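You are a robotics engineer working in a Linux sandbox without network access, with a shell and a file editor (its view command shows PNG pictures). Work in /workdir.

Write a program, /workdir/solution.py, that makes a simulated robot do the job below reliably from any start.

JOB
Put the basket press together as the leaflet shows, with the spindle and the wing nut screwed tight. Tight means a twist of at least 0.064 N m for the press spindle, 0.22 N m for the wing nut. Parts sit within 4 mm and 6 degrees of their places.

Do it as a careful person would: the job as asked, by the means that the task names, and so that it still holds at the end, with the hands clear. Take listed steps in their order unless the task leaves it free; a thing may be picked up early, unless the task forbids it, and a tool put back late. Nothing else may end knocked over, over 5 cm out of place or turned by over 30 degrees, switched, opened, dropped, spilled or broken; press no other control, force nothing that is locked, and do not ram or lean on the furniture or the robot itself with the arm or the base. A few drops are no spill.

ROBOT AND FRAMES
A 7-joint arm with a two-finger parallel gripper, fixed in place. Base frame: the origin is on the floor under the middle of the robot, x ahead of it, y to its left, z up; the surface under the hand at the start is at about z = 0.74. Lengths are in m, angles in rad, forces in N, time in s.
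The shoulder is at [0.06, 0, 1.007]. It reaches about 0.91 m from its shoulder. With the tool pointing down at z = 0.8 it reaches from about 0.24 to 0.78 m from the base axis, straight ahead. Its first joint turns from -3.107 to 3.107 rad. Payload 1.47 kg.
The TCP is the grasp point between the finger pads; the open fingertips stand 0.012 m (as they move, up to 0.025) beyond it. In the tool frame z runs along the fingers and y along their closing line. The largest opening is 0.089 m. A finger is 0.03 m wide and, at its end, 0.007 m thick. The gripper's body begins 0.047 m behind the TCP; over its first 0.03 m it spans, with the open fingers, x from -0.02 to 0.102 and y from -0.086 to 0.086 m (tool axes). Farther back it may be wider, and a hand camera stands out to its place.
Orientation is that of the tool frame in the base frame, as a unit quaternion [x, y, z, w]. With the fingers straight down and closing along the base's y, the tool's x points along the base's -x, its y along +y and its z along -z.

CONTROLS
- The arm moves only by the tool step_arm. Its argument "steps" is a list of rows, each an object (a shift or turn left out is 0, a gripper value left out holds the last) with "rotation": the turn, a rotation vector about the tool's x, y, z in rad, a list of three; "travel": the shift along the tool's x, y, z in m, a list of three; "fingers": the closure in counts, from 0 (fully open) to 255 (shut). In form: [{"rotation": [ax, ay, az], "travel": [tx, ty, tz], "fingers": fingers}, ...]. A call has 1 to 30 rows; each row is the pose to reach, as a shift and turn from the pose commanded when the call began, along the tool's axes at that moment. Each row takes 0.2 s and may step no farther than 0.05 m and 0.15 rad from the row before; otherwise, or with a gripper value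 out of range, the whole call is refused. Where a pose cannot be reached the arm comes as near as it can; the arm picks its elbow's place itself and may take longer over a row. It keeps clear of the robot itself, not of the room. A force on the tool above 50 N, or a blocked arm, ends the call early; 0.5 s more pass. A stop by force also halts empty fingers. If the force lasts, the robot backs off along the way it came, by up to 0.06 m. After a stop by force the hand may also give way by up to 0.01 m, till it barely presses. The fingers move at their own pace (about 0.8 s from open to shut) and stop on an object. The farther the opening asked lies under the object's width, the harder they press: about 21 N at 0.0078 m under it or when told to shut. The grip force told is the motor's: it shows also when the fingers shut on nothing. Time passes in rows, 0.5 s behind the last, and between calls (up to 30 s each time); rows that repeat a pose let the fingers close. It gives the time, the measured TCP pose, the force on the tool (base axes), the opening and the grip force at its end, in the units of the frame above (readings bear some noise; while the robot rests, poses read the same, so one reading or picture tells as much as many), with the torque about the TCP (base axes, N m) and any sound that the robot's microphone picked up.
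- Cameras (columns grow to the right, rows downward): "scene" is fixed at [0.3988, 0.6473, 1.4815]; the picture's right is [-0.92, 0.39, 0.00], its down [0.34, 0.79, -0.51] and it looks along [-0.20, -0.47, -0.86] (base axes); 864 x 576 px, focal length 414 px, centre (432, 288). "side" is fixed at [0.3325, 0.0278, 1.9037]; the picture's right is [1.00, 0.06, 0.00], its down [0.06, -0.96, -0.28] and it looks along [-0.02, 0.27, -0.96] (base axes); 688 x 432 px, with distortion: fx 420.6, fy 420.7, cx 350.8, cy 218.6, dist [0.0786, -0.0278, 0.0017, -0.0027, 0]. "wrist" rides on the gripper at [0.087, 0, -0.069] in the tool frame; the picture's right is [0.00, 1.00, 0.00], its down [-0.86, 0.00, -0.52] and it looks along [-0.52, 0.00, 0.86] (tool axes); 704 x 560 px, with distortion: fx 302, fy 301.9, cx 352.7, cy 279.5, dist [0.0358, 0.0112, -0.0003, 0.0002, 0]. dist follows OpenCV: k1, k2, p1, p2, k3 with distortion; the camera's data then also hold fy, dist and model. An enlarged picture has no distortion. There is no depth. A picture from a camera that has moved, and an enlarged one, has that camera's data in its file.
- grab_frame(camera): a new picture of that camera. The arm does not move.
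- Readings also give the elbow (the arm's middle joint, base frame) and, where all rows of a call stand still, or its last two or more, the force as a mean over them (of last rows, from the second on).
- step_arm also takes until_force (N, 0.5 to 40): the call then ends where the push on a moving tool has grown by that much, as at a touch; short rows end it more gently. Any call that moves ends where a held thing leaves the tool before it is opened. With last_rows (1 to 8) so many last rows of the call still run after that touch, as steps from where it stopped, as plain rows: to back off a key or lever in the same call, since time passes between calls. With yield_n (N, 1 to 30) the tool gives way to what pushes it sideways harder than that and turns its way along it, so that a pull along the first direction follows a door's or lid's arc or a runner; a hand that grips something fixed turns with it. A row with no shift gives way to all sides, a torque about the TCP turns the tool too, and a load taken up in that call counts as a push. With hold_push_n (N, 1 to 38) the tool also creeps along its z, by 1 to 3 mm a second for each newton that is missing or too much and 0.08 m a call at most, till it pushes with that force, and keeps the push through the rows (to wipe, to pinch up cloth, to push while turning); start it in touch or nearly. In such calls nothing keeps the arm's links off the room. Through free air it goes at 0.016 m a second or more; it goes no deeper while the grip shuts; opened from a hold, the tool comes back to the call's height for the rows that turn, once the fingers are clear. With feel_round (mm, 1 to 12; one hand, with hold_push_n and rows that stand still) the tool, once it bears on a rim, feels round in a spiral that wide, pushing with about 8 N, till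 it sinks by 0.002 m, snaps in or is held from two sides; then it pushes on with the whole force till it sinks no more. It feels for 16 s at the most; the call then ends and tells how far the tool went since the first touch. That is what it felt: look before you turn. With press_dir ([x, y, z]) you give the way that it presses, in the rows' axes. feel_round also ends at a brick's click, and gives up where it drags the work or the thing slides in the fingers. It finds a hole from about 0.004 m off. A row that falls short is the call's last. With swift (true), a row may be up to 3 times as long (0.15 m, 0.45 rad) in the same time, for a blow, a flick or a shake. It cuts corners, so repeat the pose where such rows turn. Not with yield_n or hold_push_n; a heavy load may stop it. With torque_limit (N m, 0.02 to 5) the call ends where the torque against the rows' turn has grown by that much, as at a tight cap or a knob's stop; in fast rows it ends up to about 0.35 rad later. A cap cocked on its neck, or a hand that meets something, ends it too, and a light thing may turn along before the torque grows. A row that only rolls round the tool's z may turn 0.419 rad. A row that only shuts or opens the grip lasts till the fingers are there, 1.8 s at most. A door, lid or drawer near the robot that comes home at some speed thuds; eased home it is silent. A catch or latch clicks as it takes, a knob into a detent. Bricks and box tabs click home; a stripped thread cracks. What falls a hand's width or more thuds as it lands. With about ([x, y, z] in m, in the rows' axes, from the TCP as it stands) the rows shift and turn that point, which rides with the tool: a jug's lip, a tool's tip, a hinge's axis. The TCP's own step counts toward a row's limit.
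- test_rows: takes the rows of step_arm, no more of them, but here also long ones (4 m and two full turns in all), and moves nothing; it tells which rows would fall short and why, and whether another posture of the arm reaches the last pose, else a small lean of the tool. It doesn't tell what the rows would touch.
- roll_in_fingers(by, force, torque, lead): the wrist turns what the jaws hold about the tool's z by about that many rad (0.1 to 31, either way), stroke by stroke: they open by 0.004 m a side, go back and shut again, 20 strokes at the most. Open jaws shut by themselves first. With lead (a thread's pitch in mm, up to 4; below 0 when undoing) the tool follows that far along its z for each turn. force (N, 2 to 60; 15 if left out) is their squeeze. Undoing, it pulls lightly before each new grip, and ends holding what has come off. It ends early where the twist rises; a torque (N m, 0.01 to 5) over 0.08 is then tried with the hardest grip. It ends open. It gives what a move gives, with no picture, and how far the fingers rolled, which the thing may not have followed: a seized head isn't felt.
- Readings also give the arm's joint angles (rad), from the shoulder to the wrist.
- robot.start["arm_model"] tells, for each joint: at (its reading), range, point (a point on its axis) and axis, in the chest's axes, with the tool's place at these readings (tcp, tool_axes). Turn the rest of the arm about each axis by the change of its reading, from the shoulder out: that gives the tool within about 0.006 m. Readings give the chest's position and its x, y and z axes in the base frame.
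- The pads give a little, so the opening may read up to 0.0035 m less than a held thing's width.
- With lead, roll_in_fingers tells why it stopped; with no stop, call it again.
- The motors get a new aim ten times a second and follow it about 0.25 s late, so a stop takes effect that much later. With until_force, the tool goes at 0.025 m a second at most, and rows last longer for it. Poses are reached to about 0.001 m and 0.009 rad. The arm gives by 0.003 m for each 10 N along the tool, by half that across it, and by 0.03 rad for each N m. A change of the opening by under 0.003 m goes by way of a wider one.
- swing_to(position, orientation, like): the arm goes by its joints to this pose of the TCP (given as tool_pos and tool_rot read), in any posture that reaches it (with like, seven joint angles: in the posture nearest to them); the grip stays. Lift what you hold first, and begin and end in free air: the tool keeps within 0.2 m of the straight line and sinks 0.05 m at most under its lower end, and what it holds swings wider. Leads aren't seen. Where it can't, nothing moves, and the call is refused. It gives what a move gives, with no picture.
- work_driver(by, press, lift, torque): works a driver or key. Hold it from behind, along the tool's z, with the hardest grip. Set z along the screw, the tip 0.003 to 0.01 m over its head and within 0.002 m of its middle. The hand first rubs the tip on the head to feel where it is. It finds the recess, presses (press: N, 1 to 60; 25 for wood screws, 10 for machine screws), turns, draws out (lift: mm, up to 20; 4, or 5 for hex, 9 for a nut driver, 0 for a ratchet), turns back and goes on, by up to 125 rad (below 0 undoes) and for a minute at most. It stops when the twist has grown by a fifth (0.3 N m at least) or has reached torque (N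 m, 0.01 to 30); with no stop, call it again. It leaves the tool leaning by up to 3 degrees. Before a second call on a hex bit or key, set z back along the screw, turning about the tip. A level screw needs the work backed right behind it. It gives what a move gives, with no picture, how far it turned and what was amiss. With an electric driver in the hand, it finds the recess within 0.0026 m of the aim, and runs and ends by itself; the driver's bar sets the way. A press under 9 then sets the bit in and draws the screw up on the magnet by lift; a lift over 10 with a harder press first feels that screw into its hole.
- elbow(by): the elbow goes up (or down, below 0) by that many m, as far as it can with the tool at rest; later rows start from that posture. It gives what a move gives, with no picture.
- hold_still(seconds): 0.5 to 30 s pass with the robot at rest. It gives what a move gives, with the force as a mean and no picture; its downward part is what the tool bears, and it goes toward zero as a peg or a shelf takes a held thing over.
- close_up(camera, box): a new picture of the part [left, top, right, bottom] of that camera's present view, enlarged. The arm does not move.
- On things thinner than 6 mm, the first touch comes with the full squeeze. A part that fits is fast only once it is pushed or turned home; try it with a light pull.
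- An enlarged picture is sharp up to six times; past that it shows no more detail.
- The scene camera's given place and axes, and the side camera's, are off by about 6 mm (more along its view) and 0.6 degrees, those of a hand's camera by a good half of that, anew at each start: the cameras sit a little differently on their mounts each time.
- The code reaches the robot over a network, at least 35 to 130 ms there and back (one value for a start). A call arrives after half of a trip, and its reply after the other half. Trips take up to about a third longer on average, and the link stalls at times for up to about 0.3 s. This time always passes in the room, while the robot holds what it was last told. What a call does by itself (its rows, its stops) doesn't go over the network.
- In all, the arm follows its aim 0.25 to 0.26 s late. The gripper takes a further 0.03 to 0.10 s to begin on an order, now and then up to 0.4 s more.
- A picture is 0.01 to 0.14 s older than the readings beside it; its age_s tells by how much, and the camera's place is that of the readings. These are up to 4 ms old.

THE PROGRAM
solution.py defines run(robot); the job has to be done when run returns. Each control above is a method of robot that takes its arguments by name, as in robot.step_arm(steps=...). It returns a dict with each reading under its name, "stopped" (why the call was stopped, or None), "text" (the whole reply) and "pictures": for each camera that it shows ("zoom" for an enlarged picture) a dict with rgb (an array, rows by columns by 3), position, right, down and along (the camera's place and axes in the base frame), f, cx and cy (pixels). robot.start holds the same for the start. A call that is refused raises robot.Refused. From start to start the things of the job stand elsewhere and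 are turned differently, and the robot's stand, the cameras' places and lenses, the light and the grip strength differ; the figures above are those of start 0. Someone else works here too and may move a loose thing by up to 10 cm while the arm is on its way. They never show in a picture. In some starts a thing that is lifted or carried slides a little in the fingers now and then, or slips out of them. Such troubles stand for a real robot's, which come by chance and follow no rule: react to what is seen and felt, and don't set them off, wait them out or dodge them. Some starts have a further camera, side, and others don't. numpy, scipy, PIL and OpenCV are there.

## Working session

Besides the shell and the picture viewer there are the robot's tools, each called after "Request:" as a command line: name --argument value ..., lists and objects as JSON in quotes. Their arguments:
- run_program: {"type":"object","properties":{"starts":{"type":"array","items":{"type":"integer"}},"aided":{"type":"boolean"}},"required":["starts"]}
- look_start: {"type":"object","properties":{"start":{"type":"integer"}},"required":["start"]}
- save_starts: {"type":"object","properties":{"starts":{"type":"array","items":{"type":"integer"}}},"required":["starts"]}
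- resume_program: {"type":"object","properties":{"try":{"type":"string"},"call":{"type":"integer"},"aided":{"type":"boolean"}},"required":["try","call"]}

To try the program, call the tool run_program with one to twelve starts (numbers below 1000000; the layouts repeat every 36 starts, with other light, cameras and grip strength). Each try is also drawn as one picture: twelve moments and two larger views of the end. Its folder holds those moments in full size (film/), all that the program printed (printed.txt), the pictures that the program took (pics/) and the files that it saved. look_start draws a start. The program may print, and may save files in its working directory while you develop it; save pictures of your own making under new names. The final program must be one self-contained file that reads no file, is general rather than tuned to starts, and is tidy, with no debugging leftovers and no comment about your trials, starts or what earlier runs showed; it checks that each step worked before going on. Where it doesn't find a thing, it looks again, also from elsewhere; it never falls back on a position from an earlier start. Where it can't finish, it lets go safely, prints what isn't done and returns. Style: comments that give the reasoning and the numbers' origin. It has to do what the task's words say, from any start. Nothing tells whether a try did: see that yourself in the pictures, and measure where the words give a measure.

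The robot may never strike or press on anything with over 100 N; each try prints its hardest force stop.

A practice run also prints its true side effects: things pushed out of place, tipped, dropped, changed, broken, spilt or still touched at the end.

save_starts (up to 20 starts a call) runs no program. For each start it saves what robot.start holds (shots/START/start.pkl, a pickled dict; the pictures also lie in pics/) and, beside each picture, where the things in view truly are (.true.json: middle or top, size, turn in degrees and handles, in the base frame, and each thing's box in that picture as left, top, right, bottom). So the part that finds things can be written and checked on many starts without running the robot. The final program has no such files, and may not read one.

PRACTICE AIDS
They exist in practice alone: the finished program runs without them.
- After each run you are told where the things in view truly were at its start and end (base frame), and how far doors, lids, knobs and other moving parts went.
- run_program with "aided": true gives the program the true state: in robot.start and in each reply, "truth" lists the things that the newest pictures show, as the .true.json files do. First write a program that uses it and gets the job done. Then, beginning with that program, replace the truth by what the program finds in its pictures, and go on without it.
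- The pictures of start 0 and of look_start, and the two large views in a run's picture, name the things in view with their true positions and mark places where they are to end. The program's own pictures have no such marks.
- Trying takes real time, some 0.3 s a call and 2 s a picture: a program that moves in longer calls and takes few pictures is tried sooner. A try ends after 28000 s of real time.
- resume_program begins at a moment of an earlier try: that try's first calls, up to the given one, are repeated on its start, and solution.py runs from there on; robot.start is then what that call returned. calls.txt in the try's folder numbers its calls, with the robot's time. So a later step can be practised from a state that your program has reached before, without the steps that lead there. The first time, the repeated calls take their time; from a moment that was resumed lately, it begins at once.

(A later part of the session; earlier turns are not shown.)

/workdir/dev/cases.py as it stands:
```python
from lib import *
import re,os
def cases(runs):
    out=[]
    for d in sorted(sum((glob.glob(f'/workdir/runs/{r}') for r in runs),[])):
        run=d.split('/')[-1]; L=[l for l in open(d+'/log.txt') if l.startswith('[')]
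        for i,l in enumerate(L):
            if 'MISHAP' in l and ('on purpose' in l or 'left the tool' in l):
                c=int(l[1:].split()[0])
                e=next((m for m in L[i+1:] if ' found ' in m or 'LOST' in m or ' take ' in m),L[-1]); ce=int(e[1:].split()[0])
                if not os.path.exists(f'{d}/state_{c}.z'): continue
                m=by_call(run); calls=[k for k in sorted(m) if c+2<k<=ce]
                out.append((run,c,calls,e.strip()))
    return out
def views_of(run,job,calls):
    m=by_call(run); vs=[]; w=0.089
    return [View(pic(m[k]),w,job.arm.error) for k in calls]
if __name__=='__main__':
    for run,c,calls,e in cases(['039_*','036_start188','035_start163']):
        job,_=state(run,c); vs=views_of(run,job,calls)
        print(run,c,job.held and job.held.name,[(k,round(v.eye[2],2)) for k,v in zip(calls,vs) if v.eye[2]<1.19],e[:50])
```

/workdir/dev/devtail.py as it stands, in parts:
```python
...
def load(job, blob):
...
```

```bash
cd /workdir/dev/src; cat 70_job.py
```

```text
# ---------------------------------------------------------------------------
# Handling a part
# ---------------------------------------------------------------------------

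SAG = 0.015        # room under a carried part, should it slide in the fingers


class GiveUp(Exception):
    """The job can't be finished."""


def expect(stopped):
    if stopped:
        raise Mishap(stopped.split(';')[0])


def believed(shape, T, support, expected):
    """Whether a fit is to be believed. Of a thing that is just where it was expected, less need show."""
    return support > shape.sure or support > shape.sure - 0.15 and close(T, expected, 0.002, 0.02)


class Worker:
    """The arm at the bench: it finds, takes, carries and sets down."""

    def __init__(self, robot):
        self.arm, self.bench = Arm(robot), Bench()
        self.held = self.grip = None
        self.goal = None               # for which the held part was taken
        self.tries = 0                 # at setting it down

    # ----- getting about -----

    def travel(self, T):
        """Through free air to T."""
        arm, hand = self.arm, HAND + finger_solids(round(self.arm.width, 3))
        arm.untangle(empty=not self.held)
        if self.held:
            hand += self.held.shape.solids.at(self.held.seat) + self.held.shape.solids.at(
                inverse(arm.pose) @ shifted(self.held.pose, -SAG * UP))
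        corners = [arm.pose, T]
        if self.bench.room is not None:
            kit = self.bench.solids(*filter(None, [self.held]))
            corners = way_to(self.bench, kit, hand, arm.pivot, arm.pose, T, laden=bool(self.held))
        log('way', *[round(T[2, 3], 2) for T in corners[::3]]) if self.held else None  #dev
        expect(arm.follow([eased(one, arm.pivot) for one in swung(corners, 0.004)], 0.03 if self.held else 0.045))

    def view_from(self, point, roll, tilt, distance, around=0.13):
        """A picture with this point in its middle."""
        bench, T = self.bench, hand_pose(point, polar(point)[1] + roll, tilt)
        for farther in np.arange(0, 0.2, 0.02):
            T = shifted(T, point - apply(T @ MOUNT, (distance + farther) * UP))
            if bench.room is None or min(clearances(bench, bench.solids(), HAND + finger_solids(OPEN), T)) > 0.02:
                break
        self.travel(T)
        return self.arm.look(apply(pose(point), around * DRUM * [1, 1, 0.23]))

    def overview(self, distance, heading, z=1.24):
        """A picture straight down from high above everything."""
        self.travel(hand_pose(cartesian(distance, heading, z - 0.1), heading, 0.52))
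        return self.arm.look()

    def look_at(self, *things):
        """A picture from where the hand is, enlarged round these things."""
        return self.arm.look(np.vstack([thing.shape.solids.at(thing.pose).skin for thing in things if thing]))

    # ----- keeping track -----

    def track(self, thing, view):
        """Bring the pose of a thing on the table up to date. Tells whether the view shows it."""
        T, support = self.bench.fit(thing, thing.pose, [view], 0.005)
        log('track', thing.name, support, 1000 * (T - thing.pose)[:2, 3], wrap(yaw_of(T) - yaw_of(thing.pose)))  #dev
        seen = believed(thing.shape, T, support, thing.pose)
        if seen:
            thing.put(T)
        return seen

    def look_closely(self, thing, point):
        """Look for a part that lies anyhow, from three sides of this point on the table."""
        distance, heading = polar(point)
        beyond = max(0, distance - 0.75)       # where the hand can't go
        middle = cartesian(distance - beyond, heading, TABLE + 0.05)
        views = [self.view_from(middle, roll, 0.2, 0.3, 0.16 + beyond) for roll in (2.0, 0.0, -2.0)]
        return self.bench.spot(thing, views, point)

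    def search_for(self, thing, fallen):
        """Look for a thing that isn't where it was: from above that place, from farther round, then at what has its colour.

        One that may have fallen is believed only when it has been seen closely.
        """
        bench, last, views = self.bench, thing.middle, []
        distance, heading = polar(last)
        if not self.held:
            self.arm.fingers(OPEN)             # shut, they cover the middle of the picture
        if fallen and self.look_closely(thing, last):
            return True
        for nearer, aside in [(0, 0), (0.1, 0.3), (0.1, -0.3), (0.25, 0.7), (0.25, -0.7)]:
            views.append(self.overview(np.clip(distance - nearer, 0.35, 0.66), heading + aside))
            # In one view, a stave that stands looks much like one that lies.
            if len(views) > (thing in bench.staves) and bench.spot(thing, views[-2:]):
                if not fallen or self.look_closely(thing, thing.middle):
                    return True
        points = bench.patches(thing, views, last)[int(fallen):5] if thing.shape in GRIPS else []
        return any(self.look_closely(thing, point) for point in points)

    def find(self, thing, fallen=False):
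        if not self.search_for(thing, fallen):
            raise GiveUp(f'the {thing.name} is nowhere to be seen')
        if thing.shape is FALLEN_SPINDLE:      # the wing nut finds its thread only from the tapered end
            ends = apply(thing.pose, np.outer([0.5, -0.5], [SPINDLE_LENGTH, 0, 0]))
            thing.put(by_taper(thing.pose, [self.view_from(end, 0.0, 0.5, 0.18, 0.02) for end in ends]))
        log('found', thing.name, thing.pose[:3, 3], yaw_of(thing.pose), round(thing.shape.height, 3), 'lean', np.degrees(lean_of(thing.pose)))  #dev

    def in_hand(self, view):
        """Bring the seat of the held part up to date. Tells whether the view shows it."""
        thing = self.held
        if thing.shape is SPINDLE and abs(thing.seat[2, 2]) < 0.85:
            # Held aslant, its upper end is out of sight and a slide looks like a swing; so its way down is only felt.
            return not self.dropped()
        T, support = self.bench.fit_held(thing, view, self.top_of(thing) - self.tips())
        d = inverse(view.tool) @ T @ inverse(thing.seat)  #dev
        log('in hand', thing.name, support, 1000 * d[:3, 3], np.degrees(rotvec(d)), 1000 * self.arm.width)  #dev
        seen = believed(thing.shape, T, support, view.tool @ thing.seat)
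        if seen:
            thing.put(inverse(view.tool) @ T, self.arm)
            self.arm.pivot = thing.seat[:3, 3]
        return seen

    def measure(self, thing, views, turns=0.0):
        """Where these views show a part that was set down, and its support."""
        self.track(thing.base, views[-1])
        T, support = self.bench.fit_seated(thing, views, turns)
        log('measure', thing.name, support, 1000 * (T - thing.pose)[:3, 3], np.degrees(rotvec(T @ inverse(thing.pose))))  #dev
        return T, support

    def seated(self, thing):
        """Whether a part sits where it was put, by less than the task allows. If not, find out where it is."""
        shape, views, best, most = thing.shape, [], thing.pose, 0
        for roll in (None, 1.0, -1.0):
            views.append(self.view_from(thing.middle, roll, 0.1, 0.26) if roll else self.look_at(thing, thing.base))
            T, support = self.measure(thing, views[-2:])
            if support > most:
                best, most = T, support
            # Two views judge the height better than one, but mustn't overrule it with a much poorer fit.
            if support > max(shape.sure, most - 0.08) and close(T, thing.pose, 0.0035, 0.08):
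                return True
            log('NOT SEATED')  #dev
        if support_of(shape, best, edges_in(views, shape, best, self.bench.solids(thing))) > shape.sure:
            thing.put(inverse(thing.base.pose) @ best, thing.base, thing.depth)
        elif believed(shape, T, support, thing.pose):
            return True
        else:
            self.find(thing, fallen=True)
        return False

    # ----- taking -----

    def passing(self, thing, grip):
        """From how far above this grip the fingers pass the part's top."""
        tips = finger_solids(round(grip.opening, 3)).lowest(thing.pose @ grip.skew @ grip.seat)
        return thing.shape.solids.at(thing.pose).skin[:, 2].max() + 0.006 - tips

    def take(self, thing, grip):
        """Go to a part, see that it is still there, and grip it."""
        arm, whole, planned = self.arm, thing.base or thing, thing.pose
        T = planned @ grip.skew @ grip.seat
        arm.fingers(grip.opening)
        self.travel(shifted(T, max(0.07, self.passing(thing, grip) + 0.03) * UP))
        if not self.track(whole, arm.look()):
            self.find(whole)
        elif close(planned, thing.pose, 0.008, 0.3):
            return self.grasp(thing, grip)
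        raise Mishap(f'the {whole.name} has moved')

    def grasp(self, thing, grip):
        arm, T = self.arm, thing.pose @ grip.skew @ grip.seat
        expect(arm.line(shifted(T, self.passing(thing, grip) * UP), T, until_force=6))
        arm.settle(T)
        arm.fingers(grip.width - 0.012)        # 8 mm under the width gives the full squeeze
        log('gripped', 1000 * arm.width, 1000 * (arm.pose - T)[:3, 3], arm.reply['wrist_force'], arm.reply['grip_force'])  #dev
        if not -0.0035 < arm.width - grip.width < 0.002:
            arm.fingers(grip.opening)
            raise Mishap(f'the fingers missed the {thing.name}')

    def drag(self, thing, goal):
        """The fingertips hold on a part a little better than the table does, so under a firm push it goes with them."""
        arm = self.arm
        arm.press(12)
        arm.line(shifted(arm.pose, (goal.seat - thing.pose)[:3, 3]), pace=0.004, **arm.pushing(12))
        log('dragged', arm.reply['stopped'], arm.reply['wrist_force'], arm.pose[:3, 3])  #dev
        thing.put(goal.seat)
        self.withdraw(thing)
        self.find(thing)

    def pick(self, thing, grip, goal):
        arm, depth = self.arm, thing.depth
        log('take', thing.name, thing.pose[:3, 3], 'pick', to_joint_like(thing.pose @ grip.skew @ grip.seat), 'place', to_joint_like(pose_of(goal) @ grip.seat), goal.base and goal.base.name)  #dev
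        thing.tried.append(thing.pose @ grip.skew @ grip.seat)
        self.take(thing, grip)
        thing.tried.clear()
        if not grip.width:
            return self.drag(thing, goal)
        seat = inverse(arm.pose) @ thing.pose @ grip.skew
        seat[1, 3] = inverse(grip.seat)[1, 3]          # the jaws have centred it
        if goal.base:                                  # a fallen part that is to be stood up counts as standing from now on
            rest, thing.shape = thing.shape.rest, thing.shape.standing
            seat, grip, goal = seat @ rest, grip._replace(seat=inverse(rest) @ grip.seat), goal._replace(seat=goal.seat @ rest)
        thing.put(seat, arm)
        self.held, self.grip, self.goal, self.tries, arm.pivot = thing, grip, goal, 0, seat[:3, 3]
        expect(arm.lift(depth + 0.012, pace=0.008))

    def pick_for(self, thing, goals):
        """Pick a part up for one of these goals; or, if other parts stand in the hand's way, one of those."""
        bench = self.bench
        if len(thing.tried) > 1 and thing.base not in (bench.rack, bench.stand):
            self.find(thing, fallen=True)
        loose = sorted((other for other in bench.things if other.base is None and other.shape in GRIPS
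                        and other is not thing), key=lambda other: apart(other.pose, thing.pose))
        for anyhow, count in itertools.product((False, True), range(len(loose[:3]) + 1)):
            plan = Plan(bench, thing, *loose[:count])
            leg = plan.last_resort() if anyhow else plan.first_leg(goals)
            if leg and count:
                other = loose[count - 1]
                leg = Plan(bench, other).first_leg(free_spots(bench, other, keep_off=thing))
            if leg:
                return self.pick(other if count else thing, *leg)
        raise GiveUp(f"the {thing.name} stands where the hand can't take it")

    # ----- setting down -----

    def top_of(self, base):
        return max(thing.shape.solids.at(thing.pose).skin[:, 2].max() for thing in [base, *self.bench.within(base)])

    def tips(self):
        """The height of the fingers' lowest corner."""
        return finger_solids(round(self.arm.width, 3)).lowest(self.arm.pose)

    def hold_at(self, goal, rise):
        """The tool's pose that has the held part so far above its goal."""
        return shifted(pose_of(goal), rise * UP) @ inverse(self.held.seat)

    def goal_for(self, goals):
        """The best of these goals for the part as it sits in the fingers, or else a place to change the grip."""
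        plan, grips = Plan(self.bench, self.held), [self.grip._replace(seat=inverse(self.held.seat), skew=np.eye(4))]
        goals = goals if self.goal.base is self.bench.pan else [self.goal]
        for places in itertools.chain([goals], plan.resorts(self.goal.base is not None)):
            leg = plan.best(None, grips, places)
            if leg:
                return leg[1]
        raise GiveUp(f"the {self.held.name} sits in the fingers so that it can't be set down")

    def aim(self, goals):
        """Bring the held part over one of these goals, and see both in one picture."""
        for _ in range(5):
            goal = self.goal_for(goals)
            base, planned = goal.base, self.hold_at(goal, 0)
            top = TABLE + 0.02 if base is None else self.top_of(base)
            self.travel(self.hold_at(goal, top + 0.02 + SAG - pose_of(goal)[2, 3]))
            view = self.look_at(self.held, base)
            if not self.in_hand(view) and (base or self.dropped()):
                raise Mishap(f"the {self.held.name} doesn't sit in the fingers as it was taken")
            if base and not self.track(base, view):
                self.find(base)
            elif close(planned, self.hold_at(goal, 0), 0.006, 0.05):
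                return goal
        raise Mishap(f"the {self.held.name} and its place don't keep still")

    def above(self, goal):
        """How far the held part is above the height at which it may be let go."""
        return self.held.pose[2, 3] - pose_of(goal)[2, 3] - goal.short

    def steer(self):
        """The nut's round hub swings freely between the pads, so on the spindle it leans to where the hand is off.

        Take that back and go on down. Tells whether it was needed.
        """
        arm, nut = self.arm, self.held
        if not self.in_hand(self.look_at(nut)):
            raise Mishap(f"the {nut.name} doesn't sit in the fingers as it was taken")
        if lean_of(nut.pose) < 0.06:
            return False
        lever = self.tips() + PINCH - nut.pose[2, 3]
        log('steer', np.degrees(lean_of(nut.pose)), 1000 * lever)  #dev
        T = shifted(arm.pose, 0.002 * UP - lever * nut.pose[:3, 2] * [1, 1, 0])
        arm.settle(T)
        arm.line(shifted(T, -0.015 * UP), pace=0.004, until_force=5)
        return True

    def lower(self, goal, feel):
        """Set the held part into its seat; with feel, it is moved about on the rim till it sinks in."""
        arm = self.arm
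        mouth = self.hold_at(goal, goal.depth + 0.004)
        expect(arm.line(mouth, until_force=6))
        arm.settle(mouth)
        mark('mouth', self, goal)  #dev
        # On till it bears, even if it has slid less in the fingers than it seemed to.
        slid = max(0, (self.hold_at(goal, 0) - pose_of(goal) @ self.grip.seat)[2, 3])
        stopped = arm.line(self.hold_at(goal, goal.short - 0.002 if goal.short else -0.004 - slid), pace=0.004, until_force=5)
        log('lowered', bool(stopped), 1000 * self.above(goal), 1000 * (self.held.pose - pose_of(goal))[:2, 3], arm.reply['wrist_force'])  #dev
        for _ in range(8):
            if self.dropped():
                raise Mishap(f'the {self.held.name} has left the fingers')
            if self.held.shape is NUT and self.steer():
                continue
            left = self.above(goal)
            if left < 0.003 or goal.short and left < 0.02:
                return
            # It binds, as the hand is stiff and a little off. Let the hand give way sideways, or open the way by feel.
            arm.press(8, **(dict(feel_round=4) if feel else dict(yield_n=2)))
            log('pushed', arm.reply['stopped'], 1000 * self.above(goal), 1000 * (self.held.pose - pose_of(goal))[:2, 3], arm.reply['wrist_force'])  #dev
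            if left - self.above(goal) < 0.002:
                break
        # It may be down all the same, having slid in the fingers; and if it is well guided, it will go on by itself.
        self.in_hand(arm.look())
        if self.above(goal) > max(0.006, goal.depth - 0.045) or lean_of(self.held.pose) > 0.15:
            raise Mishap(f"the {self.held.name} doesn't go down")

    def let_go(self, goal):
        self.arm.fingers(self.grip.width + LET_GO)
        self.held.put(goal.seat, goal.base, goal.depth)
        self.held, self.arm.pivot = None, np.zeros(3)

    def withdraw(self, thing, by=0.03):
        """Up, till the fingertips are so far above this thing."""
        expect(self.arm.lift(max(0.005, self.top_of(thing) + by - self.tips()), pace=0.012))

    def set_down(self, goals):
        """Put the held part in one of these goals, or else aside. Tells whether it is now in the press."""
        thing = self.held
        self.tries += 1
        goal = self.aim(goals if self.tries <= 3 else [])
        if goal.base:
            self.lower(goal, feel=self.tries == 3)
        else:
            self.arm.line(self.hold_at(goal, -0.008), pace=0.004, until_force=5)
        left = max(0, self.above(goal))
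        self.let_go(goal)
        self.withdraw(thing, 0.03 + left)
        seated = goal.base and self.seated(thing)
        if not goal.base:
            self.find(thing, fallen=lean_of(goal.seat) > 0.1)
        self.arm.raise_elbow()
        return seated and goal.base is self.bench.pan

    def fit(self, thing, goals):
        """Bring a part to one of these goals, or at least a stage nearer. Tells whether it is there."""
        if any(thing.base is goal.base and np.allclose(thing.seat, goal.seat) for goal in goals):
            return self.seated(thing)          # it was let go or lost right above its place
        if not self.held:
            self.pick_for(thing, goals)
        return self.held and self.set_down(goals if self.held is thing else [])

    # ----- mishaps -----

    def dropped(self):
        """Whether the jaws have shut as far as they were told to, so that nothing is between them."""
        return self.held and self.arm.width < max(0, self.grip.width - 0.012) + 0.0015

    def recover(self):
        """After a mishap, get the hand clear and find out how things stand."""
        arm, goal, lost = self.arm, self.goal, self.dropped() and self.held
        mark('mishap', self)  #dev
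        self.arm.robot.grab_frame(camera='scene')  #dev
        arm.look()  #dev
        if lost:
            if goal.base is self.bench.pan and apart(lost.pose, pose_of(goal)) < 0.015:
                lost.put(goal.seat, goal.base, goal.depth)
            else:
                lost.put(upright((*lost.pose[:2, 3], TABLE), yaw_of(lost.pose)))
            self.held, arm.pivot = None, np.zeros(3)
        elif not self.held and arm.reply['grip_force'] > 3:
            arm.fingers(arm.width + LET_GO)
        arm.lift(0.03, pace=0.008)
        arm.raise_elbow()
        if lost and not lost.base:
            self.find(lost, fallen=True)

    def persist(self, name, step):
        """Repeat a step till it tells that it is done."""
        shaken = False
        for _ in range(14):
            try:
                if shaken:
                    self.recover()
                    shaken = False
                mark('step ' + name, self) if self.bench.room is not None else None  #dev
                if step():
                    return
            except Mishap as mishap:
                print(f'{name}: {mishap}')
                log('MISHAP', name, mishap, 1000 * self.arm.width, self.arm.pose[:3, 3], self.arm.reply['wrist_force'])  #dev
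                shaken = True
        raise GiveUp(f'too many mishaps with {name}')

    def leave(self):
        """Put down what is held, in a free place if that can be done and else where the hand is, and get clear."""
        arm = self.arm
        for _ in range(2):
            with contextlib.suppress(GiveUp, Mishap):
                if self.held and not self.dropped():
                    self.set_down([])
        with contextlib.suppress(Mishap):
            if self.held and not self.dropped():
                arm.lift(TABLE - arm.pose[2, 3], until_force=4)
            arm.fingers(arm.width + 2 * LET_GO)
            arm.lift(0.1, pace=0.012)
```

```bash
cd /workdir/dev/src; cat 80_press.py; cat ../devtail.py ../x11.py ../t54.py ../lib.py ../stats.py ../ed.py
```

```text
# ---------------------------------------------------------------------------
# The leaflet's steps. Each tells whether it is done, and is called again till it is.
# ---------------------------------------------------------------------------

HUB_TOP = FLOOR + DISC.height + FOLLOWER.height
SPINDLE_TOP = SPINDLE_HOME + SPINDLE_LENGTH
NUT_HOME = HUB_TOP + 2 * BLOCK.height + WASHER.height
# The room that the press will take up.
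PRESS = (tube(0.069, 0, FLOOR + STAVE_TOP) + HOOP.solids.at(upright((FLOOR + STAVE_SHOULDER) * UP, PI / 2))
         + tube(BLOCK.radius, 0, NUT_HOME) + tube(BORE, 0, SPINDLE_TOP))
# Some 40 to 50 % more than the task asks for, since a twist is read with a noise of 0.02 N m.
SPINDLE_TWIST, NUT_TWIST = 0.1, 0.31


class Job(Worker):
    def __init__(self, robot):
        super().__init__(robot)
        self.fitted = []               # the parts of the steps that are done

    def survey(self):
        arm, bench = self.arm, self.bench
        # The wrist may begin turned far round: unwind it high above the table.
        expect(arm.lift(max(0.01, 1.15 - arm.pose[2, 3])))
        expect(arm.unwind())
        arm.raise_elbow()

        views, first = [], polar(arm.pose[:3, 3])[1]
        for heading in (first, 0.4, -0.4, 1.2, -1.2):
            views.append(self.overview(0.42, heading, 1.27))
            bench.tint = np.median(views[-1].image[:300, :, 1:], (0, 1))
            if bench.spot(bench.pan, views[-1:]):
                break
        else:
            raise GiveUp('the pan is nowhere to be seen')
        centre, heading = bench.pan.pose[:3, 3] + FLOOR * UP, polar(bench.pan.pose[:3, 3])[1]
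        views += [self.overview(0.5, heading + 0.7), self.overview(0.56, heading), self.overview(0.58, heading - 0.55)]
        views += [self.view_from(centre, roll, 0.0, 0.46) for roll in (-1.6, 1.6)]
        self.calibrate(views)

        for distance, aside in [(0.4, -0.9), (0.4, 1.0), (0.68, 0.45), (0.68, -0.35), (0.3, 0.0), (None, None)]:
            missing = [thing for thing in bench.things if thing.base is None and not thing.known
                       and not bench.spot(thing, views)]
            if not missing:
                break
            if distance is None:
                raise GiveUp('not found: ' + ', '.join(thing.name for thing in missing))
            views.append(self.overview(distance, heading + aside))
        bench.map_room(views)
        # Now that it is known where the hand may go, views from as near as the work will be.
        self.calibrate(views + [self.view_from(centre, roll, 0.3, 0.31) for roll in (2.2, 0.0)])
        return True

    def calibrate(self, views):
        self.bench.take_tint(views)
        error = self.bench.calibrate(views)
        if error is None:
            raise Mishap("the pictures of the pan don't agree")
        self.arm.error = error

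    def draw_pan_near(self):
        """The parts go in from straight above, which the arm can do up to 0.635 m from its first axis.

        A pan that stands farther off is drawn in by its ring of sockets, with the fingers as a hook.
        """
        arm, bench, pan = self.arm, self.bench, self.bench.pan
        distance, heading = polar(pan.pose[:3, 3])
        if distance < 0.635:
            return True
        others = bench.solids(pan)
        aside = max((0, 0.2, -0.2, 0.4, -0.4), key=lambda aside: others.gap(
            PAN.solids.at(shifted(pan.pose, (0.625 - distance) / np.cos(aside) * level(heading + aside))), 0.015))
        opening, play = 0.03, 0.034            # fingers so far open meet the ring so far from its middle
        back = -level(heading + aside)
        inside = hand_pose(apply(pan.pose, (FLOOR + 0.005 + fingertip(opening)) * UP), heading + aside)
        arm.fingers(opening)
        self.travel(shifted(inside, 0.1 * UP))
        if self.track(pan, arm.look()):
            expect(arm.line(inside, until_force=6))
            stopped = arm.line(shifted(inside, (play + (distance - 0.622) / np.cos(aside)) * back), pace=0.004, until_force=30)
            log('dragged', stopped, arm.reply['wrist_force'])  #dev
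            pan.put(shifted(pan.pose, max(0, (arm.pose - inside)[:3, 3] @ back - play) * back))
            arm.line(shifted(arm.pose, -0.012 * back))
            self.withdraw(pan)
        self.find(pan)
        return False

    def clear_behind(self):
        """The arm can't reach over the finished press for a far part, so such parts are fetched while the pan is empty."""
        bench = self.bench
        if self.held:
            return self.set_down([])
        for thing in [bench.hoop, bench.follower, *bench.blocks, bench.washer, bench.nut]:
            later = Plan(bench, thing, *(part for part in bench.things if part.shape in GRIPS))
            later.kit += PRESS.at(bench.pan.pose)
            if not later.can_take(Goal(None, thing.pose)):
                with contextlib.suppress(GiveUp):      # if it can't be moved, it may yet be got when its turn comes
                    self.pick_for(thing, [spot for spot in free_spots(bench, thing) if later.can_take(spot)])
                    return False
        return True

    def stack(self, thing, z, top, short=0.0):
        """Put a round part on the press's axis, with its underside at z; from top on down it is guided."""
        return self.fit(thing, [Goal(self.bench.pan, upright(z * UP, yaw), top - z, short) for yaw in ALL_ROUND])

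    def next_of(self, things):
        """Of these like parts, the one to go on with: that in the hand, one that may be in the way, else the nearest.

        A stave that lies flat on the table waits till the rack has room for the hand to stand it up.
        """
        def rank(thing):
            astray = thing.base is not self.bench.rack and (thing.pose[2, 3] > TABLE + 0.01 or lean_of(thing.pose) > 0.1)
            return thing is not self.held, not astray, thing.shape in FALLEN, polar(thing.pose[:3, 3])[0]

        return min((thing for thing in things if thing not in self.fitted), key=rank)

    def fit_disc(self):
        return self.stack(self.bench.disc, FLOOR, SOCKET_TOP)

    def fit_stave(self):
        """From the far side round to the near one, so that only the last has to go in between two."""
        bench, stave = self.bench, self.next_of(self.bench.staves)
        sockets = [socket_pose(k) for k in range(12)
                   if all(apart(socket_pose(k), other.seat) > 0.01 for other in self.fitted)]
        socket = max(sockets, key=lambda seat: polar(apply(bench.pan.pose, seat[:3, 3]))[0])
        return self.fit(stave, [Goal(bench.pan, socket @ spin(yaw), SOCKET_TOP - FLOOR) for yaw in (0, PI)])

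    def fit_hoop(self):
        """It rests on the staves' shoulders, with its ears square to the spout."""
        seats = [upright((FLOOR + STAVE_SHOULDER) * UP, yaw) for yaw in (PI / 2, -PI / 2)]
        return self.fit(self.bench.hoop, [Goal(self.bench.pan, seat, STAVE_TOP - STAVE_SHOULDER) for seat in seats])

    def fit_follower(self):
        return self.stack(self.bench.follower, FLOOR + DISC.height, FLOOR + STAVE_TOP)

    def fit_spindle(self):
        return self.stack(self.bench.spindle, SPINDLE_LOOSE, HUB_TOP)

    def screw_spindle(self):
        arm, pan, spindle = self.arm, self.bench.pan, self.bench.spindle
        here = Goal(pan, spindle.seat)
        leg = Plan(self.bench, spindle).best(here, grips_at((0, 0), ALL_ROUND, 0.016, 0.14, [0.0]), [here])
        if not leg:
            raise GiveUp("the hand can't get at the spindle from straight above")
        self.take(spindle, leg[0])
        start = arm.pose[2, 3]
        arm.call('roll_in_fingers', by=31, force=15, torque=SPINDLE_TWIST, lead=1000 * PITCH)
        tight = 'torque asked' in arm.reply['text']
        log('rolled', 1000 * (arm.pose[2, 3] - start), arm.reply['text'].split('chest axes')[-1][50:].replace('\n', ' '), arm.reply['stopped'])  #dev
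        sunk = max(SPINDLE_HOME, spindle.seat[2, 3] + arm.pose[2, 3] - start)
        spindle.put(pose((SPINDLE_HOME if tight else sunk) * UP), pan)
        self.withdraw(spindle)
        expect(arm.unwind())
        return self.seated(spindle) and tight

    def fit_lower_block(self):
        """The spindle's top would meet the palm, so this block slides down its last 16 mm by itself."""
        return self.stack(self.next_of(self.bench.blocks), HUB_TOP, SPINDLE_TOP, 0.016)

    def fit_upper_block(self):
        return self.stack(self.next_of(self.bench.blocks), HUB_TOP + BLOCK.height, SPINDLE_TOP)

    def fit_washer(self):
        return self.stack(self.bench.washer, HUB_TOP + 2 * BLOCK.height, SPINDLE_TOP)

    def fit_nut(self):
        return self.stack(self.bench.nut, NUT_LOOSE, SPINDLE_TOP)

    def screw_nut(self):
        """By half turns, from a quarter turn to one side of the arm to as much to the other."""
        arm, pan, nut = self.arm, self.bench.pan, self.bench.nut
        grips = grips_at((0, 0), [0, PI], 0.030, 0.005, [0.0], play=0.01)
        snug = tight = False
        for _ in range(30):
            grip = min(grips, key=lambda grip: abs(wrap(roll_of(nut.pose @ grip.seat) - 0.9)))
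            T = shifted(nut.pose @ grip.seat, (self.passing(nut, grip) + 0.004) * UP)
            if apart(T, arm.pose) > 0.005 or lean_of(arm.pose) < PI - 0.05:
                arm.fingers(grip.opening)
                self.travel(T)
            expect(arm.roll(roll_of(arm.pose) - roll_of(T)))
            T, support = self.measure(nut, [self.look_at(nut, pan)], turns=0.7)
            if support > SURE:
                nut.put(upright((T[2, 3] - TABLE) * UP, yaw_of(T) - yaw_of(pan.pose)), pan)
            if tight:
                return nut.seat[2, 3] < NUT_HOME + 0.003
            self.grasp(nut, grip)
            start = roll_of(arm.pose)
            if snug:
                tight = self.tighten(NUT_TWIST)
            else:
                snug = bool(arm.roll(start + PI / 2, PITCH, pace=0.14, torque_limit=0.5 * NUT_TWIST))
            turned = start - roll_of(arm.pose)
            log('stroke', snug, tight, turned, 1000 * nut.seat[2, 3], arm.reply['wrist_force'], arm.reply['moment'], 1000 * arm.width)  #dev
            nut.put(shifted(nut.seat @ spin(-turned), -PITCH * turned / (2 * PI) * UP), pan)
            arm.fingers(grip.opening)
            self.withdraw(nut, 0.01)
        raise GiveUp("the wing nut doesn't come tight")

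    def tighten(self, twist):
        """Turn on in small steps till the hand, at rest, holds this twist. Tells whether it came to that."""
        arm = self.arm
        while roll_of(arm.pose) > -PI / 2:
            expect(arm.roll(0.07, PITCH, pace=0.04))
            log('twist', roll_of(arm.pose), arm.reply['moment'], arm.reply['wrist_force'], 1000 * arm.width)  #dev
            if arm.reply['moment'][2] > twist:
                for _ in range(3): arm.call('hold_still', seconds=0.5); log('held', arm.reply['moment'])  #dev
                return True
        return False

    def inspect(self):
        """With the hand clear, see from two sides that all that shows of the press is still in place."""
        bench = self.bench
        centre = apply(bench.pan.pose, HUB_TOP * UP)
        self.withdraw(bench.nut)
        self.arm.fingers(OPEN)
        views = [self.view_from(centre, roll, 0.0, 0.3) for roll in (1.2, -1.2)]
        self.track(bench.pan, views[-1])
        for thing in bench.within(bench.pan):
            T, support = refine(thing.shape, thing.pose, views, bench.solids(thing), SEATED_PLAY)
            log('end', thing.name, support, 1000 * (T - thing.pose)[:3, 3], np.degrees(rotvec(T @ inverse(thing.pose))))  #dev
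            # The disc is hidden by now, and of the others little shows.
            if thing is not bench.disc and (support < SURE / 2 or not close(T, thing.pose, 0.004, 0.1)):
                raise GiveUp(f'the {thing.name} seems to have left its place')
        return True

    def steps(self):
        return [('finding the parts', self.survey), ('the pan', self.draw_pan_near),
                ('fetching far parts', self.clear_behind), ('the drain disc', self.fit_disc),
                *[(f'stave {k + 1}', self.fit_stave) for k in range(12)], ('the hoop', self.fit_hoop),
                ('the follower', self.fit_follower), ('the spindle', self.fit_spindle),
                ('tightening the spindle', self.screw_spindle), ('the lower block', self.fit_lower_block),
                ('the upper block', self.fit_upper_block), ('the washer', self.fit_washer),
                ('the wing nut', self.fit_nut), ('tightening the wing nut', self.screw_nut),
                ('the last look', self.inspect)]

    def work(self):
        steps = self.steps()
        try:
            while steps:
                self.done = len(self.steps()) - len(steps)  #dev
                if self.done < SKIP: steps.pop(0); continue  #dev
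                self.persist(*steps[0])
                self.fitted = self.bench.within(self.bench.pan)
                steps.pop(0)
            print('The press is put together.')
        except GiveUp as reason:
            self.leave()
            print(f'Stopped: {reason}. Not done: ' + ', '.join(name for name, _ in steps) + '.')


def run(robot):
    robot = Counted(robot)  #dev
    job = Job(robot)  #dev
    if resumed(job): return  #dev
    return job.work()  #dev
    Job(robot).work()


import pickle, base64, zlib, time
np.set_printoptions(precision=3, suppress=True, linewidth=200)
CALLS = [RESUME_CALL]
import sys
LOG = sys.stdout if 'pics' in globals() else open('log.txt', 'w')
class Counted:
    def __init__(s, robot): s._r = robot; s.start = robot.start; s.Refused = robot.Refused; Counted.last = robot.start
    def __getattr__(s, name):
        def call(**kw):
            r = getattr(s._r, name)(**kw); CALLS[0] += 1
            if 'tool_pos' in r: Counted.last = r
            if 'fell short' in r['text'] or 'falls short' in r['text'] or 'ound' in r['text'].split('\n')[-1] or (r.get('stopped') and not ('until_force' in kw or 'torque_limit' in kw)): log('!!', name, [l for l in r['text'].split('\n') if not l.startswith(('t:', 'tool_', 'wrist_f', 'moment', 'grip', 'joint', 'elbow', 'chest'))])
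            return r
        return call
def log(*a):
    print(f'[{CALLS[0]} {Counted.last["t"]:.0f}]', *[f'{x:.2f}' if isinstance(x, (float, np.floating)) else np.round(x, 3 if np.abs(x).max() < 3.2 else 1) if isinstance(x, (np.ndarray,)) else x for x in a], flush=True, file=LOG)
def ref(job, t): return None if t is None else 'arm' if t is job.arm else job.bench.things.index(t)
def deref(job, i): return None if i is None else job.arm if i == 'arm' else job.bench.things[i]
def mark(name, job, goal=None):
    b = job.bench
    st = dict(things=[(t.seat, ref(job, t.base), t.depth) for t in b.things], fallen={i: FALLEN.index(t.shape) for i, t in enumerate(b.things) if t.shape in FALLEN}, fitted=[ref(job, t) for t in job.fitted], tint=b.tint, table=b.table.astype('f2'), room=np.minimum(b.room, .12).astype('f2'), error=job.arm.error, bias=job.arm.bias,
              pivot=job.arm.pivot, held=ref(job, job.held), grip=job.grip and tuple(job.grip), goal=goal and (ref(job, goal.base), *goal[1:]), meant=job.goal and (ref(job, job.goal.base), *job.goal[1:]), extra={k: getattr(job, k) for k in EXTRA if hasattr(job, k)})
    open(f'state_{CALLS[0]}.z', 'wb').write(zlib.compress(pickle.dumps(st)))
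    if name != 'mouth': log('==', name, 'q', np.array(Counted.last['joint angles']).round(1))
EXTRA = ['tries', 'done']
SKIP = 0
def load(job, blob):
    st = pickle.loads(zlib.decompress(blob)); b = job.bench
    for t, (seat, base, *d) in zip(b.things, st['things']): t.put(seat, deref(job, base), *(d or [t.depth if t.base is deref(job, base) else 0]))
    job.fitted = [deref(job, i) for i in st['fitted']] if 'fitted' in st else b.within(b.pan)
    for i, k in st.get("fallen", {}).items(): b.things[i].shape = FALLEN[k]
    b.tint, b.table, b.room = st['tint'], st['table'].astype(float), st['room'].astype(float)
    job.arm.error, job.arm.bias, job.arm.pivot = st['error'], st['bias'], st['pivot']
    job.held = deref(job, st['held']); job.grip = st['grip'] and Grip(*st['grip'])
    if job.grip and np.isscalar(job.grip.skew): job.grip = job.grip._replace(skew=spin(job.grip.skew))
    m = st.get('meant') or st['goal']; job.goal = Goal(deref(job, m[0]), *m[1:]) if m else Goal(b.pan, np.eye(4))
    for k, v in st['extra'].items(): setattr(job, k, v)
    return st['goal'] and Goal(deref(job, st['goal'][0]), *st['goal'][1:])
def resumed(job):
    goal = load(job, base64.b64decode(RESUME)) if RESUME else None
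    global SKIP
    SKIP = getattr(job, 'done', 0)
    if 'experiment' in globals():
        experiment(job, goal); return True

def experiment(job, goal):
    rng = np.random.default_rng(int(abs(job.arm.pose[:3, 3]).sum() * 1e5) + SEED)
    b, arm = job.bench, job.arm
    rest = [b.hoop, b.follower, b.spindle, *b.blocks, b.washer, b.nut]
    if rng.random() < PSTAVES: victims = [b.staves[k] for k in rng.choice(12, 4, replace=False)] + [b.disc] * (rng.random() < PDISC)
    else: victims = [rest[k] for k in rng.choice(7, 4, replace=False)]
    step, travel, armed = arm.step, job.travel, [False]
    def travel2(T):
        armed[0] = job.held in victims and job.goal.base is b.pan
        try: return travel(T)
        finally: armed[0] = False
    def step2(rows, **how):
        if not armed[0]: return step(rows, **how)
        armed[0] = False; thing = job.held; victims.remove(thing)
        k = rng.integers(min(4, len(rows) - 1), len(rows)); rows = rows[:k + 5]
        steps = [dict(travel=row[:3, 3].tolist(), rotation=rotvec(row).tolist()) for row in rows]
        steps[k]['fingers'] = int(255 * (1 - (job.grip.width + 0.006) / OPEN))
        at = arm.pose @ rows[k] @ thing.seat
        arm.call('step_arm', steps=steps)
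        arm.lift(0.02); arm.fingers(job.grip.width - 0.012)
        log('DROP', thing.name, k, at[:3, 3], 'from pan', apart(at, b.pan.pose))
        print('DROP', thing.name)
        raise Mishap('dropped on purpose')
    arm.step, job.travel = step2, travel2
    steps = job.steps()[:-2]
    for n, (name, fn) in enumerate(steps):
        job.done = n
        if n < SKIP: continue
        if n > 2 and not victims: break
        try:
            job.persist(name, fn); job.fitted = b.within(b.pan)
        except GiveUp as why:
            log('LOST', name, why); print('LOST', name, why)
            job.leave()
            return
    print('ALL RECOVERED')
SEED, PSTAVES, PDISC = 0, 0.5, 0.5
from lib import *
import lib,os
if os.environ.get("V"): lib.log=lambda *a: print(*[np.round(x,3) if not isinstance(x,(str,bool,np.bool_)) else x for x in a])
def mid(vs):
    ds=[(lambda r:r/length(r))(v.camera[:3,:3]@np.r_[(v.size/2-v.centre)/v.f,1]) for v in vs]
    return np.linalg.solve(sum(np.eye(3)-np.outer(d,d) for d in ds),sum((np.eye(3)-np.outer(d,d))@v.eye for v,d in zip(vs,ds)))
C=[('040_start209',30,[53,55,57],0.089),('040_start213',28,[51,53,55],.089),('040_start206',141,[163,165,167],.089),('040_start204',585,[607,609,611],.089),
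('040_start212',333,[350,352,354],.089),('040_start210',268,[272,274,276],0.002),('040_start211',293,[297,299,301],0.002),('040_start210',496,[500,502,504],0.004),
('040_start207',46,[50,52,54],0.0),('040_start214',223,[240,242,244],.089)]
if __name__=='__main__':
  ims=[]; out={}
  for k in [int(a) for a in sys.argv[1:]] or range(len(C)):
    run,c,calls,width=C[k]
    job,_=state(run,c); b=job.bench; thing=job.held; thing.put(upright((5,5,TABLE))); m=by_call(run)
    ps=[pic(m[j]) for j in calls]; vs=[lib.View(p,width,job.arm.error) for p in ps]
    t0=time.time(); ok=b.spot(thing,vs,mid(vs[-2:])); T=thing.pose; shape=thing.shape
    print(k,run,thing.name,f't {time.time()-t0:.0f}',ok,T[:3,3].round(3),np.degrees(lean_of(T)).round(),round(support_of(shape,T,edges_in(vs,shape,T,b.solids(thing))),2),flush=True)
    if not ok: continue
    out[k]=T@shape.rest
    im=overlay(ps[-1],vs[-1],[(shape,T)],1.5,b.solids(thing)); u=(vs[-1].pixels(apply(T,shape.height/2*UP))*1.5).astype(int); u=np.clip(u,230,[1056-230,840-230])
    im=im[u[1]-230:u[1]+230,u[0]-230:u[0]+230].copy(); cv2.putText(im,str(k),(5,30),0,1,(0,255,255),2); ims.append(im)
  tile(ims,'a.jpg',5,0.75)
  if len(sys.argv)<2: pickle.dump(out,open('anyhow2.pkl','wb'))
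import glob
for _f in sorted(glob.glob('/workdir/dev/src/*.py')): exec(compile(open(_f).read(),_f,'exec'))
from io0 import pics
from truth import truth
from show import tile
import pickle,time
np.set_printoptions(precision=4,suppress=True,linewidth=200)
def overlay(pic,view,items,scale=1.5,others=None,hand=False):
    im=cv2.resize(pic['rgb'][:,:,::-1],None,fx=scale,fy=scale,interpolation=cv2.INTER_CUBIC)
    if hand:
        c,_=cv2.findContours(cv2.resize(view.mask(view.hand,0).astype('u1'),im.shape[1::-1]),cv2.RETR_LIST,cv2.CHAIN_APPROX_NONE); cv2.drawContours(im,c,-1,(255,255,0),1)
    for sh,T in items:
        e=seen_edges(sh,T,view,Solids() if others is None else others)
        if len(e):
            for u in (view.pixels(apply(T,e[:,:3]))+.5)*scale-.5: cv2.circle(im,tuple((u*16).round().astype(int)),18,(0,255,0),-1,16,4)
    return im
def pk(d,n): return pickle.load(open(f'/workdir/runs/{d}/{n}.pkl','rb'))
RESUME='';RESUME_CALL=0
exec(open('/workdir/dev/devtail.py').read())
class Fake:
    def __init__(s,T=None):
        T=hand_pose((.4,0,1.15),0) if T is None else T
        s.start=dict(tool_pos=T[:3,3],tool_rot=Rotation.from_matrix(T[:3,:3]).as_quat(),gripper_width=.089,t=0)
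Counted.last={'t':0}
def state(run,call):
    job=Job(Fake()); goal=load(job,open(f'/workdir/runs/{run}/state_{call}.z','rb').read()); return job,goal
def by_call(run):
    calls=[int(l.split()[0]) for l in open(f'/workdir/runs/{run}/calls.txt') if 'close_up' in l]
    fs=sorted(glob.glob(f'/workdir/runs/{run}/pics/*_zoom.png'),key=lambda f:int(f.split('/')[-1].split('_')[0]))
    return dict(zip(calls,fs))
def pic(f):
    import json
    j=json.load(open(f[:-3]+'json')); j={k:np.array(v) if isinstance(v,list) else v for k,v in j.items()}; j['rgb']=cv2.imread(f)[:,:,::-1].copy(); return j
def show(items,cols=3,sc=0.7):
    ims=[]
    for run,calls in items:
        m=by_call(run)
        for c in calls:
            im=cv2.imread(m[c]); cv2.putText(im,f'{run[4:]} {c}',(5,30),0,0.8,(0,255,255),2); ims.append(im)
    tile(ims,'/workdir/dev/a.jpg',cols,sc)
def log(*a): pass
import sys,glob,re,numpy as np,collections
S=collections.defaultdict(list)
for d in sorted(sum((glob.glob(f'/workdir/runs/{r}_start*') for r in sys.argv[1:]),[])):
    last=False
    for l in open(d+'/log.txt'):
        if 'the last look' in l: last=True
        m=re.match(r'\[(\d+) (\d+)\] (in hand|measure|track) (.*?) (-?\d\.\d\d) \[(.*?)\] (?:\[(.*?)\])?',l)
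        if m:
            p=np.array(m[6].split(),float); r=np.array((m[7] or '0').split(),float)
            S[('end ' if last else '')+m[3]+' '+m[4]].append((float(m[5]),np.hypot(*p[:2]),p[2] if len(p)>2 else 0,abs(r).max()))
for k,v in sorted(S.items()):
    v=np.array(v); print(f'{k:24}{len(v):4} sup',np.sort(v[:,0])[:4],np.median(v[:,0]).round(2),'xy',np.sort(v[:,1])[-2:].round(1),'z',v[:,2].min().round(1),v[:,2].max().round(1),'rot',v[:,3].max().round(1))
def sub(f,a,b):
    s=open('/workdir/dev/src/'+f).read(); assert s.count(a)==1,(f,a,s.count(a)); open('/workdir/dev/src/'+f,'w').write(s.replace(a,b))
```

```bash
cd /workdir/dev; cp -r src src_v10; cat t47.py; python3 - <<'E'
import pickle
print({k:v[:3,3].round(3) for k,v in pickle.load(open('anyhow2.pkl','rb')).items()})
E
tail -22 ../runs/040_start206/log.txt | cut -c1-220; nproc
```

```text
from cases import *
from t44 import CASES
from lib import *
P=pickle.load(open('anyhow.pkl','rb'))
P[7]=pose((0.531,-0.277,0.802),turn(2,1.12)@Rotation.from_rotvec(np.radians([-6.5,13.1,0])).as_matrix())@FALLEN[0].rest
P[14]=upright((0.41,0.258,0.787),0.65); P[16]=upright((0.623,0.342,0.788),1.8)
ims=[]
for k in [int(a) for a in sys.argv[1:]] or sorted(P):
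    run,c,calls=CASES[k]
    job,_=state(run,c); b=job.bench; thing=job.held; thing.shape=thing.shape.standing; thing.put(P[k]); job.held=None
    t0=time.time(); plan=Plan(b,thing); leg=plan.last_resort()
    if not leg: print(k,thing.name,'NONE',f'{time.time()-t0:.0f}s',flush=True); continue
    g,goal=leg; T=thing.pose@g.skew@g.seat; G=pose_of(goal)@g.seat
    print(k,thing.name,f'{time.time()-t0:.0f}s lean {np.degrees(lean_of(thing.pose)):.0f} w {g.width} cost {g.cost:.2f} crowd {plan.crowding(T,g.opening):.2f} pick lean {180-np.degrees(lean_of(T)):.0f} goal',goal.base and goal.base.name,f'lean {180-np.degrees(lean_of(G)):.0f} part {np.degrees(lean_of(pose_of(goal))):.0f}',apply(g.seat,(fingertip(g.width)-.003)*UP).round(3),flush=True)
{0: array([ 0.556, -0.032,  0.757]), 1: array([0.733, 0.126, 0.754]), 2: array([0.499, 0.157, 0.815]), 3: array([0.622, 0.299, 0.921]), 4: array([0.659, 0.318, 0.781]), 5: array([0.569, 0.256, 0.831]), 6: array([0.608, 0.369, 0.841]), 8: array([0.602, 0.211, 0.8  ]), 9: array([0.547, 0.305, 0.824])}
[158 272] ends 12 1 1.04 -2.04
[160 276] ends 7 1 -2.07 -1.17
[160 276] ends 7 1 2.34 -2.09
[160 276] ends 12 1 0.64 0.23
[160 276] ends 12 1 1.04 -2.04
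[167 296] anyhow 0.72 1.25 True [0.499 0.157 0.815] 90.53
[167 296] anyhow 0.61 1.25 True [0.543 0.054 0.809] 82.37
[167 296] anyhow 0.73 1.17 True [0.499 0.157 0.816] 90.86
[167 296] anyhow 0.61 1.17 True [0.543 0.054 0.808] 82.31
[167 296] anyhow 0.72 1.16 True [0.499 0.157 0.815] 90.79
[167 296] anyhow 0.60 1.16 True [0.543 0.054 0.809] 82.32
[167 296] anyhow 0.61 1.16 True [0.543 0.054 0.809] 82.35
[167 296] anyhow 0.72 1.16 True [0.499 0.157 0.816] 90.94
[167 296] anyhow 0.66 1.14 True [0.498 0.157 0.813] 88.91
[167 296] anyhow 0.40 1.14 True [0.54  0.051 0.82 ] 92.79
[167 296] anyhow 0.54 1.13 True [0.538 0.057 0.825] 94.69
[167 296] anyhow 0.72 1.13 True [0.499 0.157 0.815] 90.41
[167 296] anyhow 0.72 1.12 True [0.499 0.157 0.815] 90.65
[167 296] anyhow 0.61 1.12 True [0.543 0.054 0.809] 82.44
[167 296] found stave [0.499 0.157 0.815] 0.38 0.11 lean 90.53
[167 296] == step stave 6 q [ 0.7  0.  -0.6  1.9 -0.2  1.3  2.1]
[167 296] LOST stave 6 the stave stands where the hand can't take it
2
```

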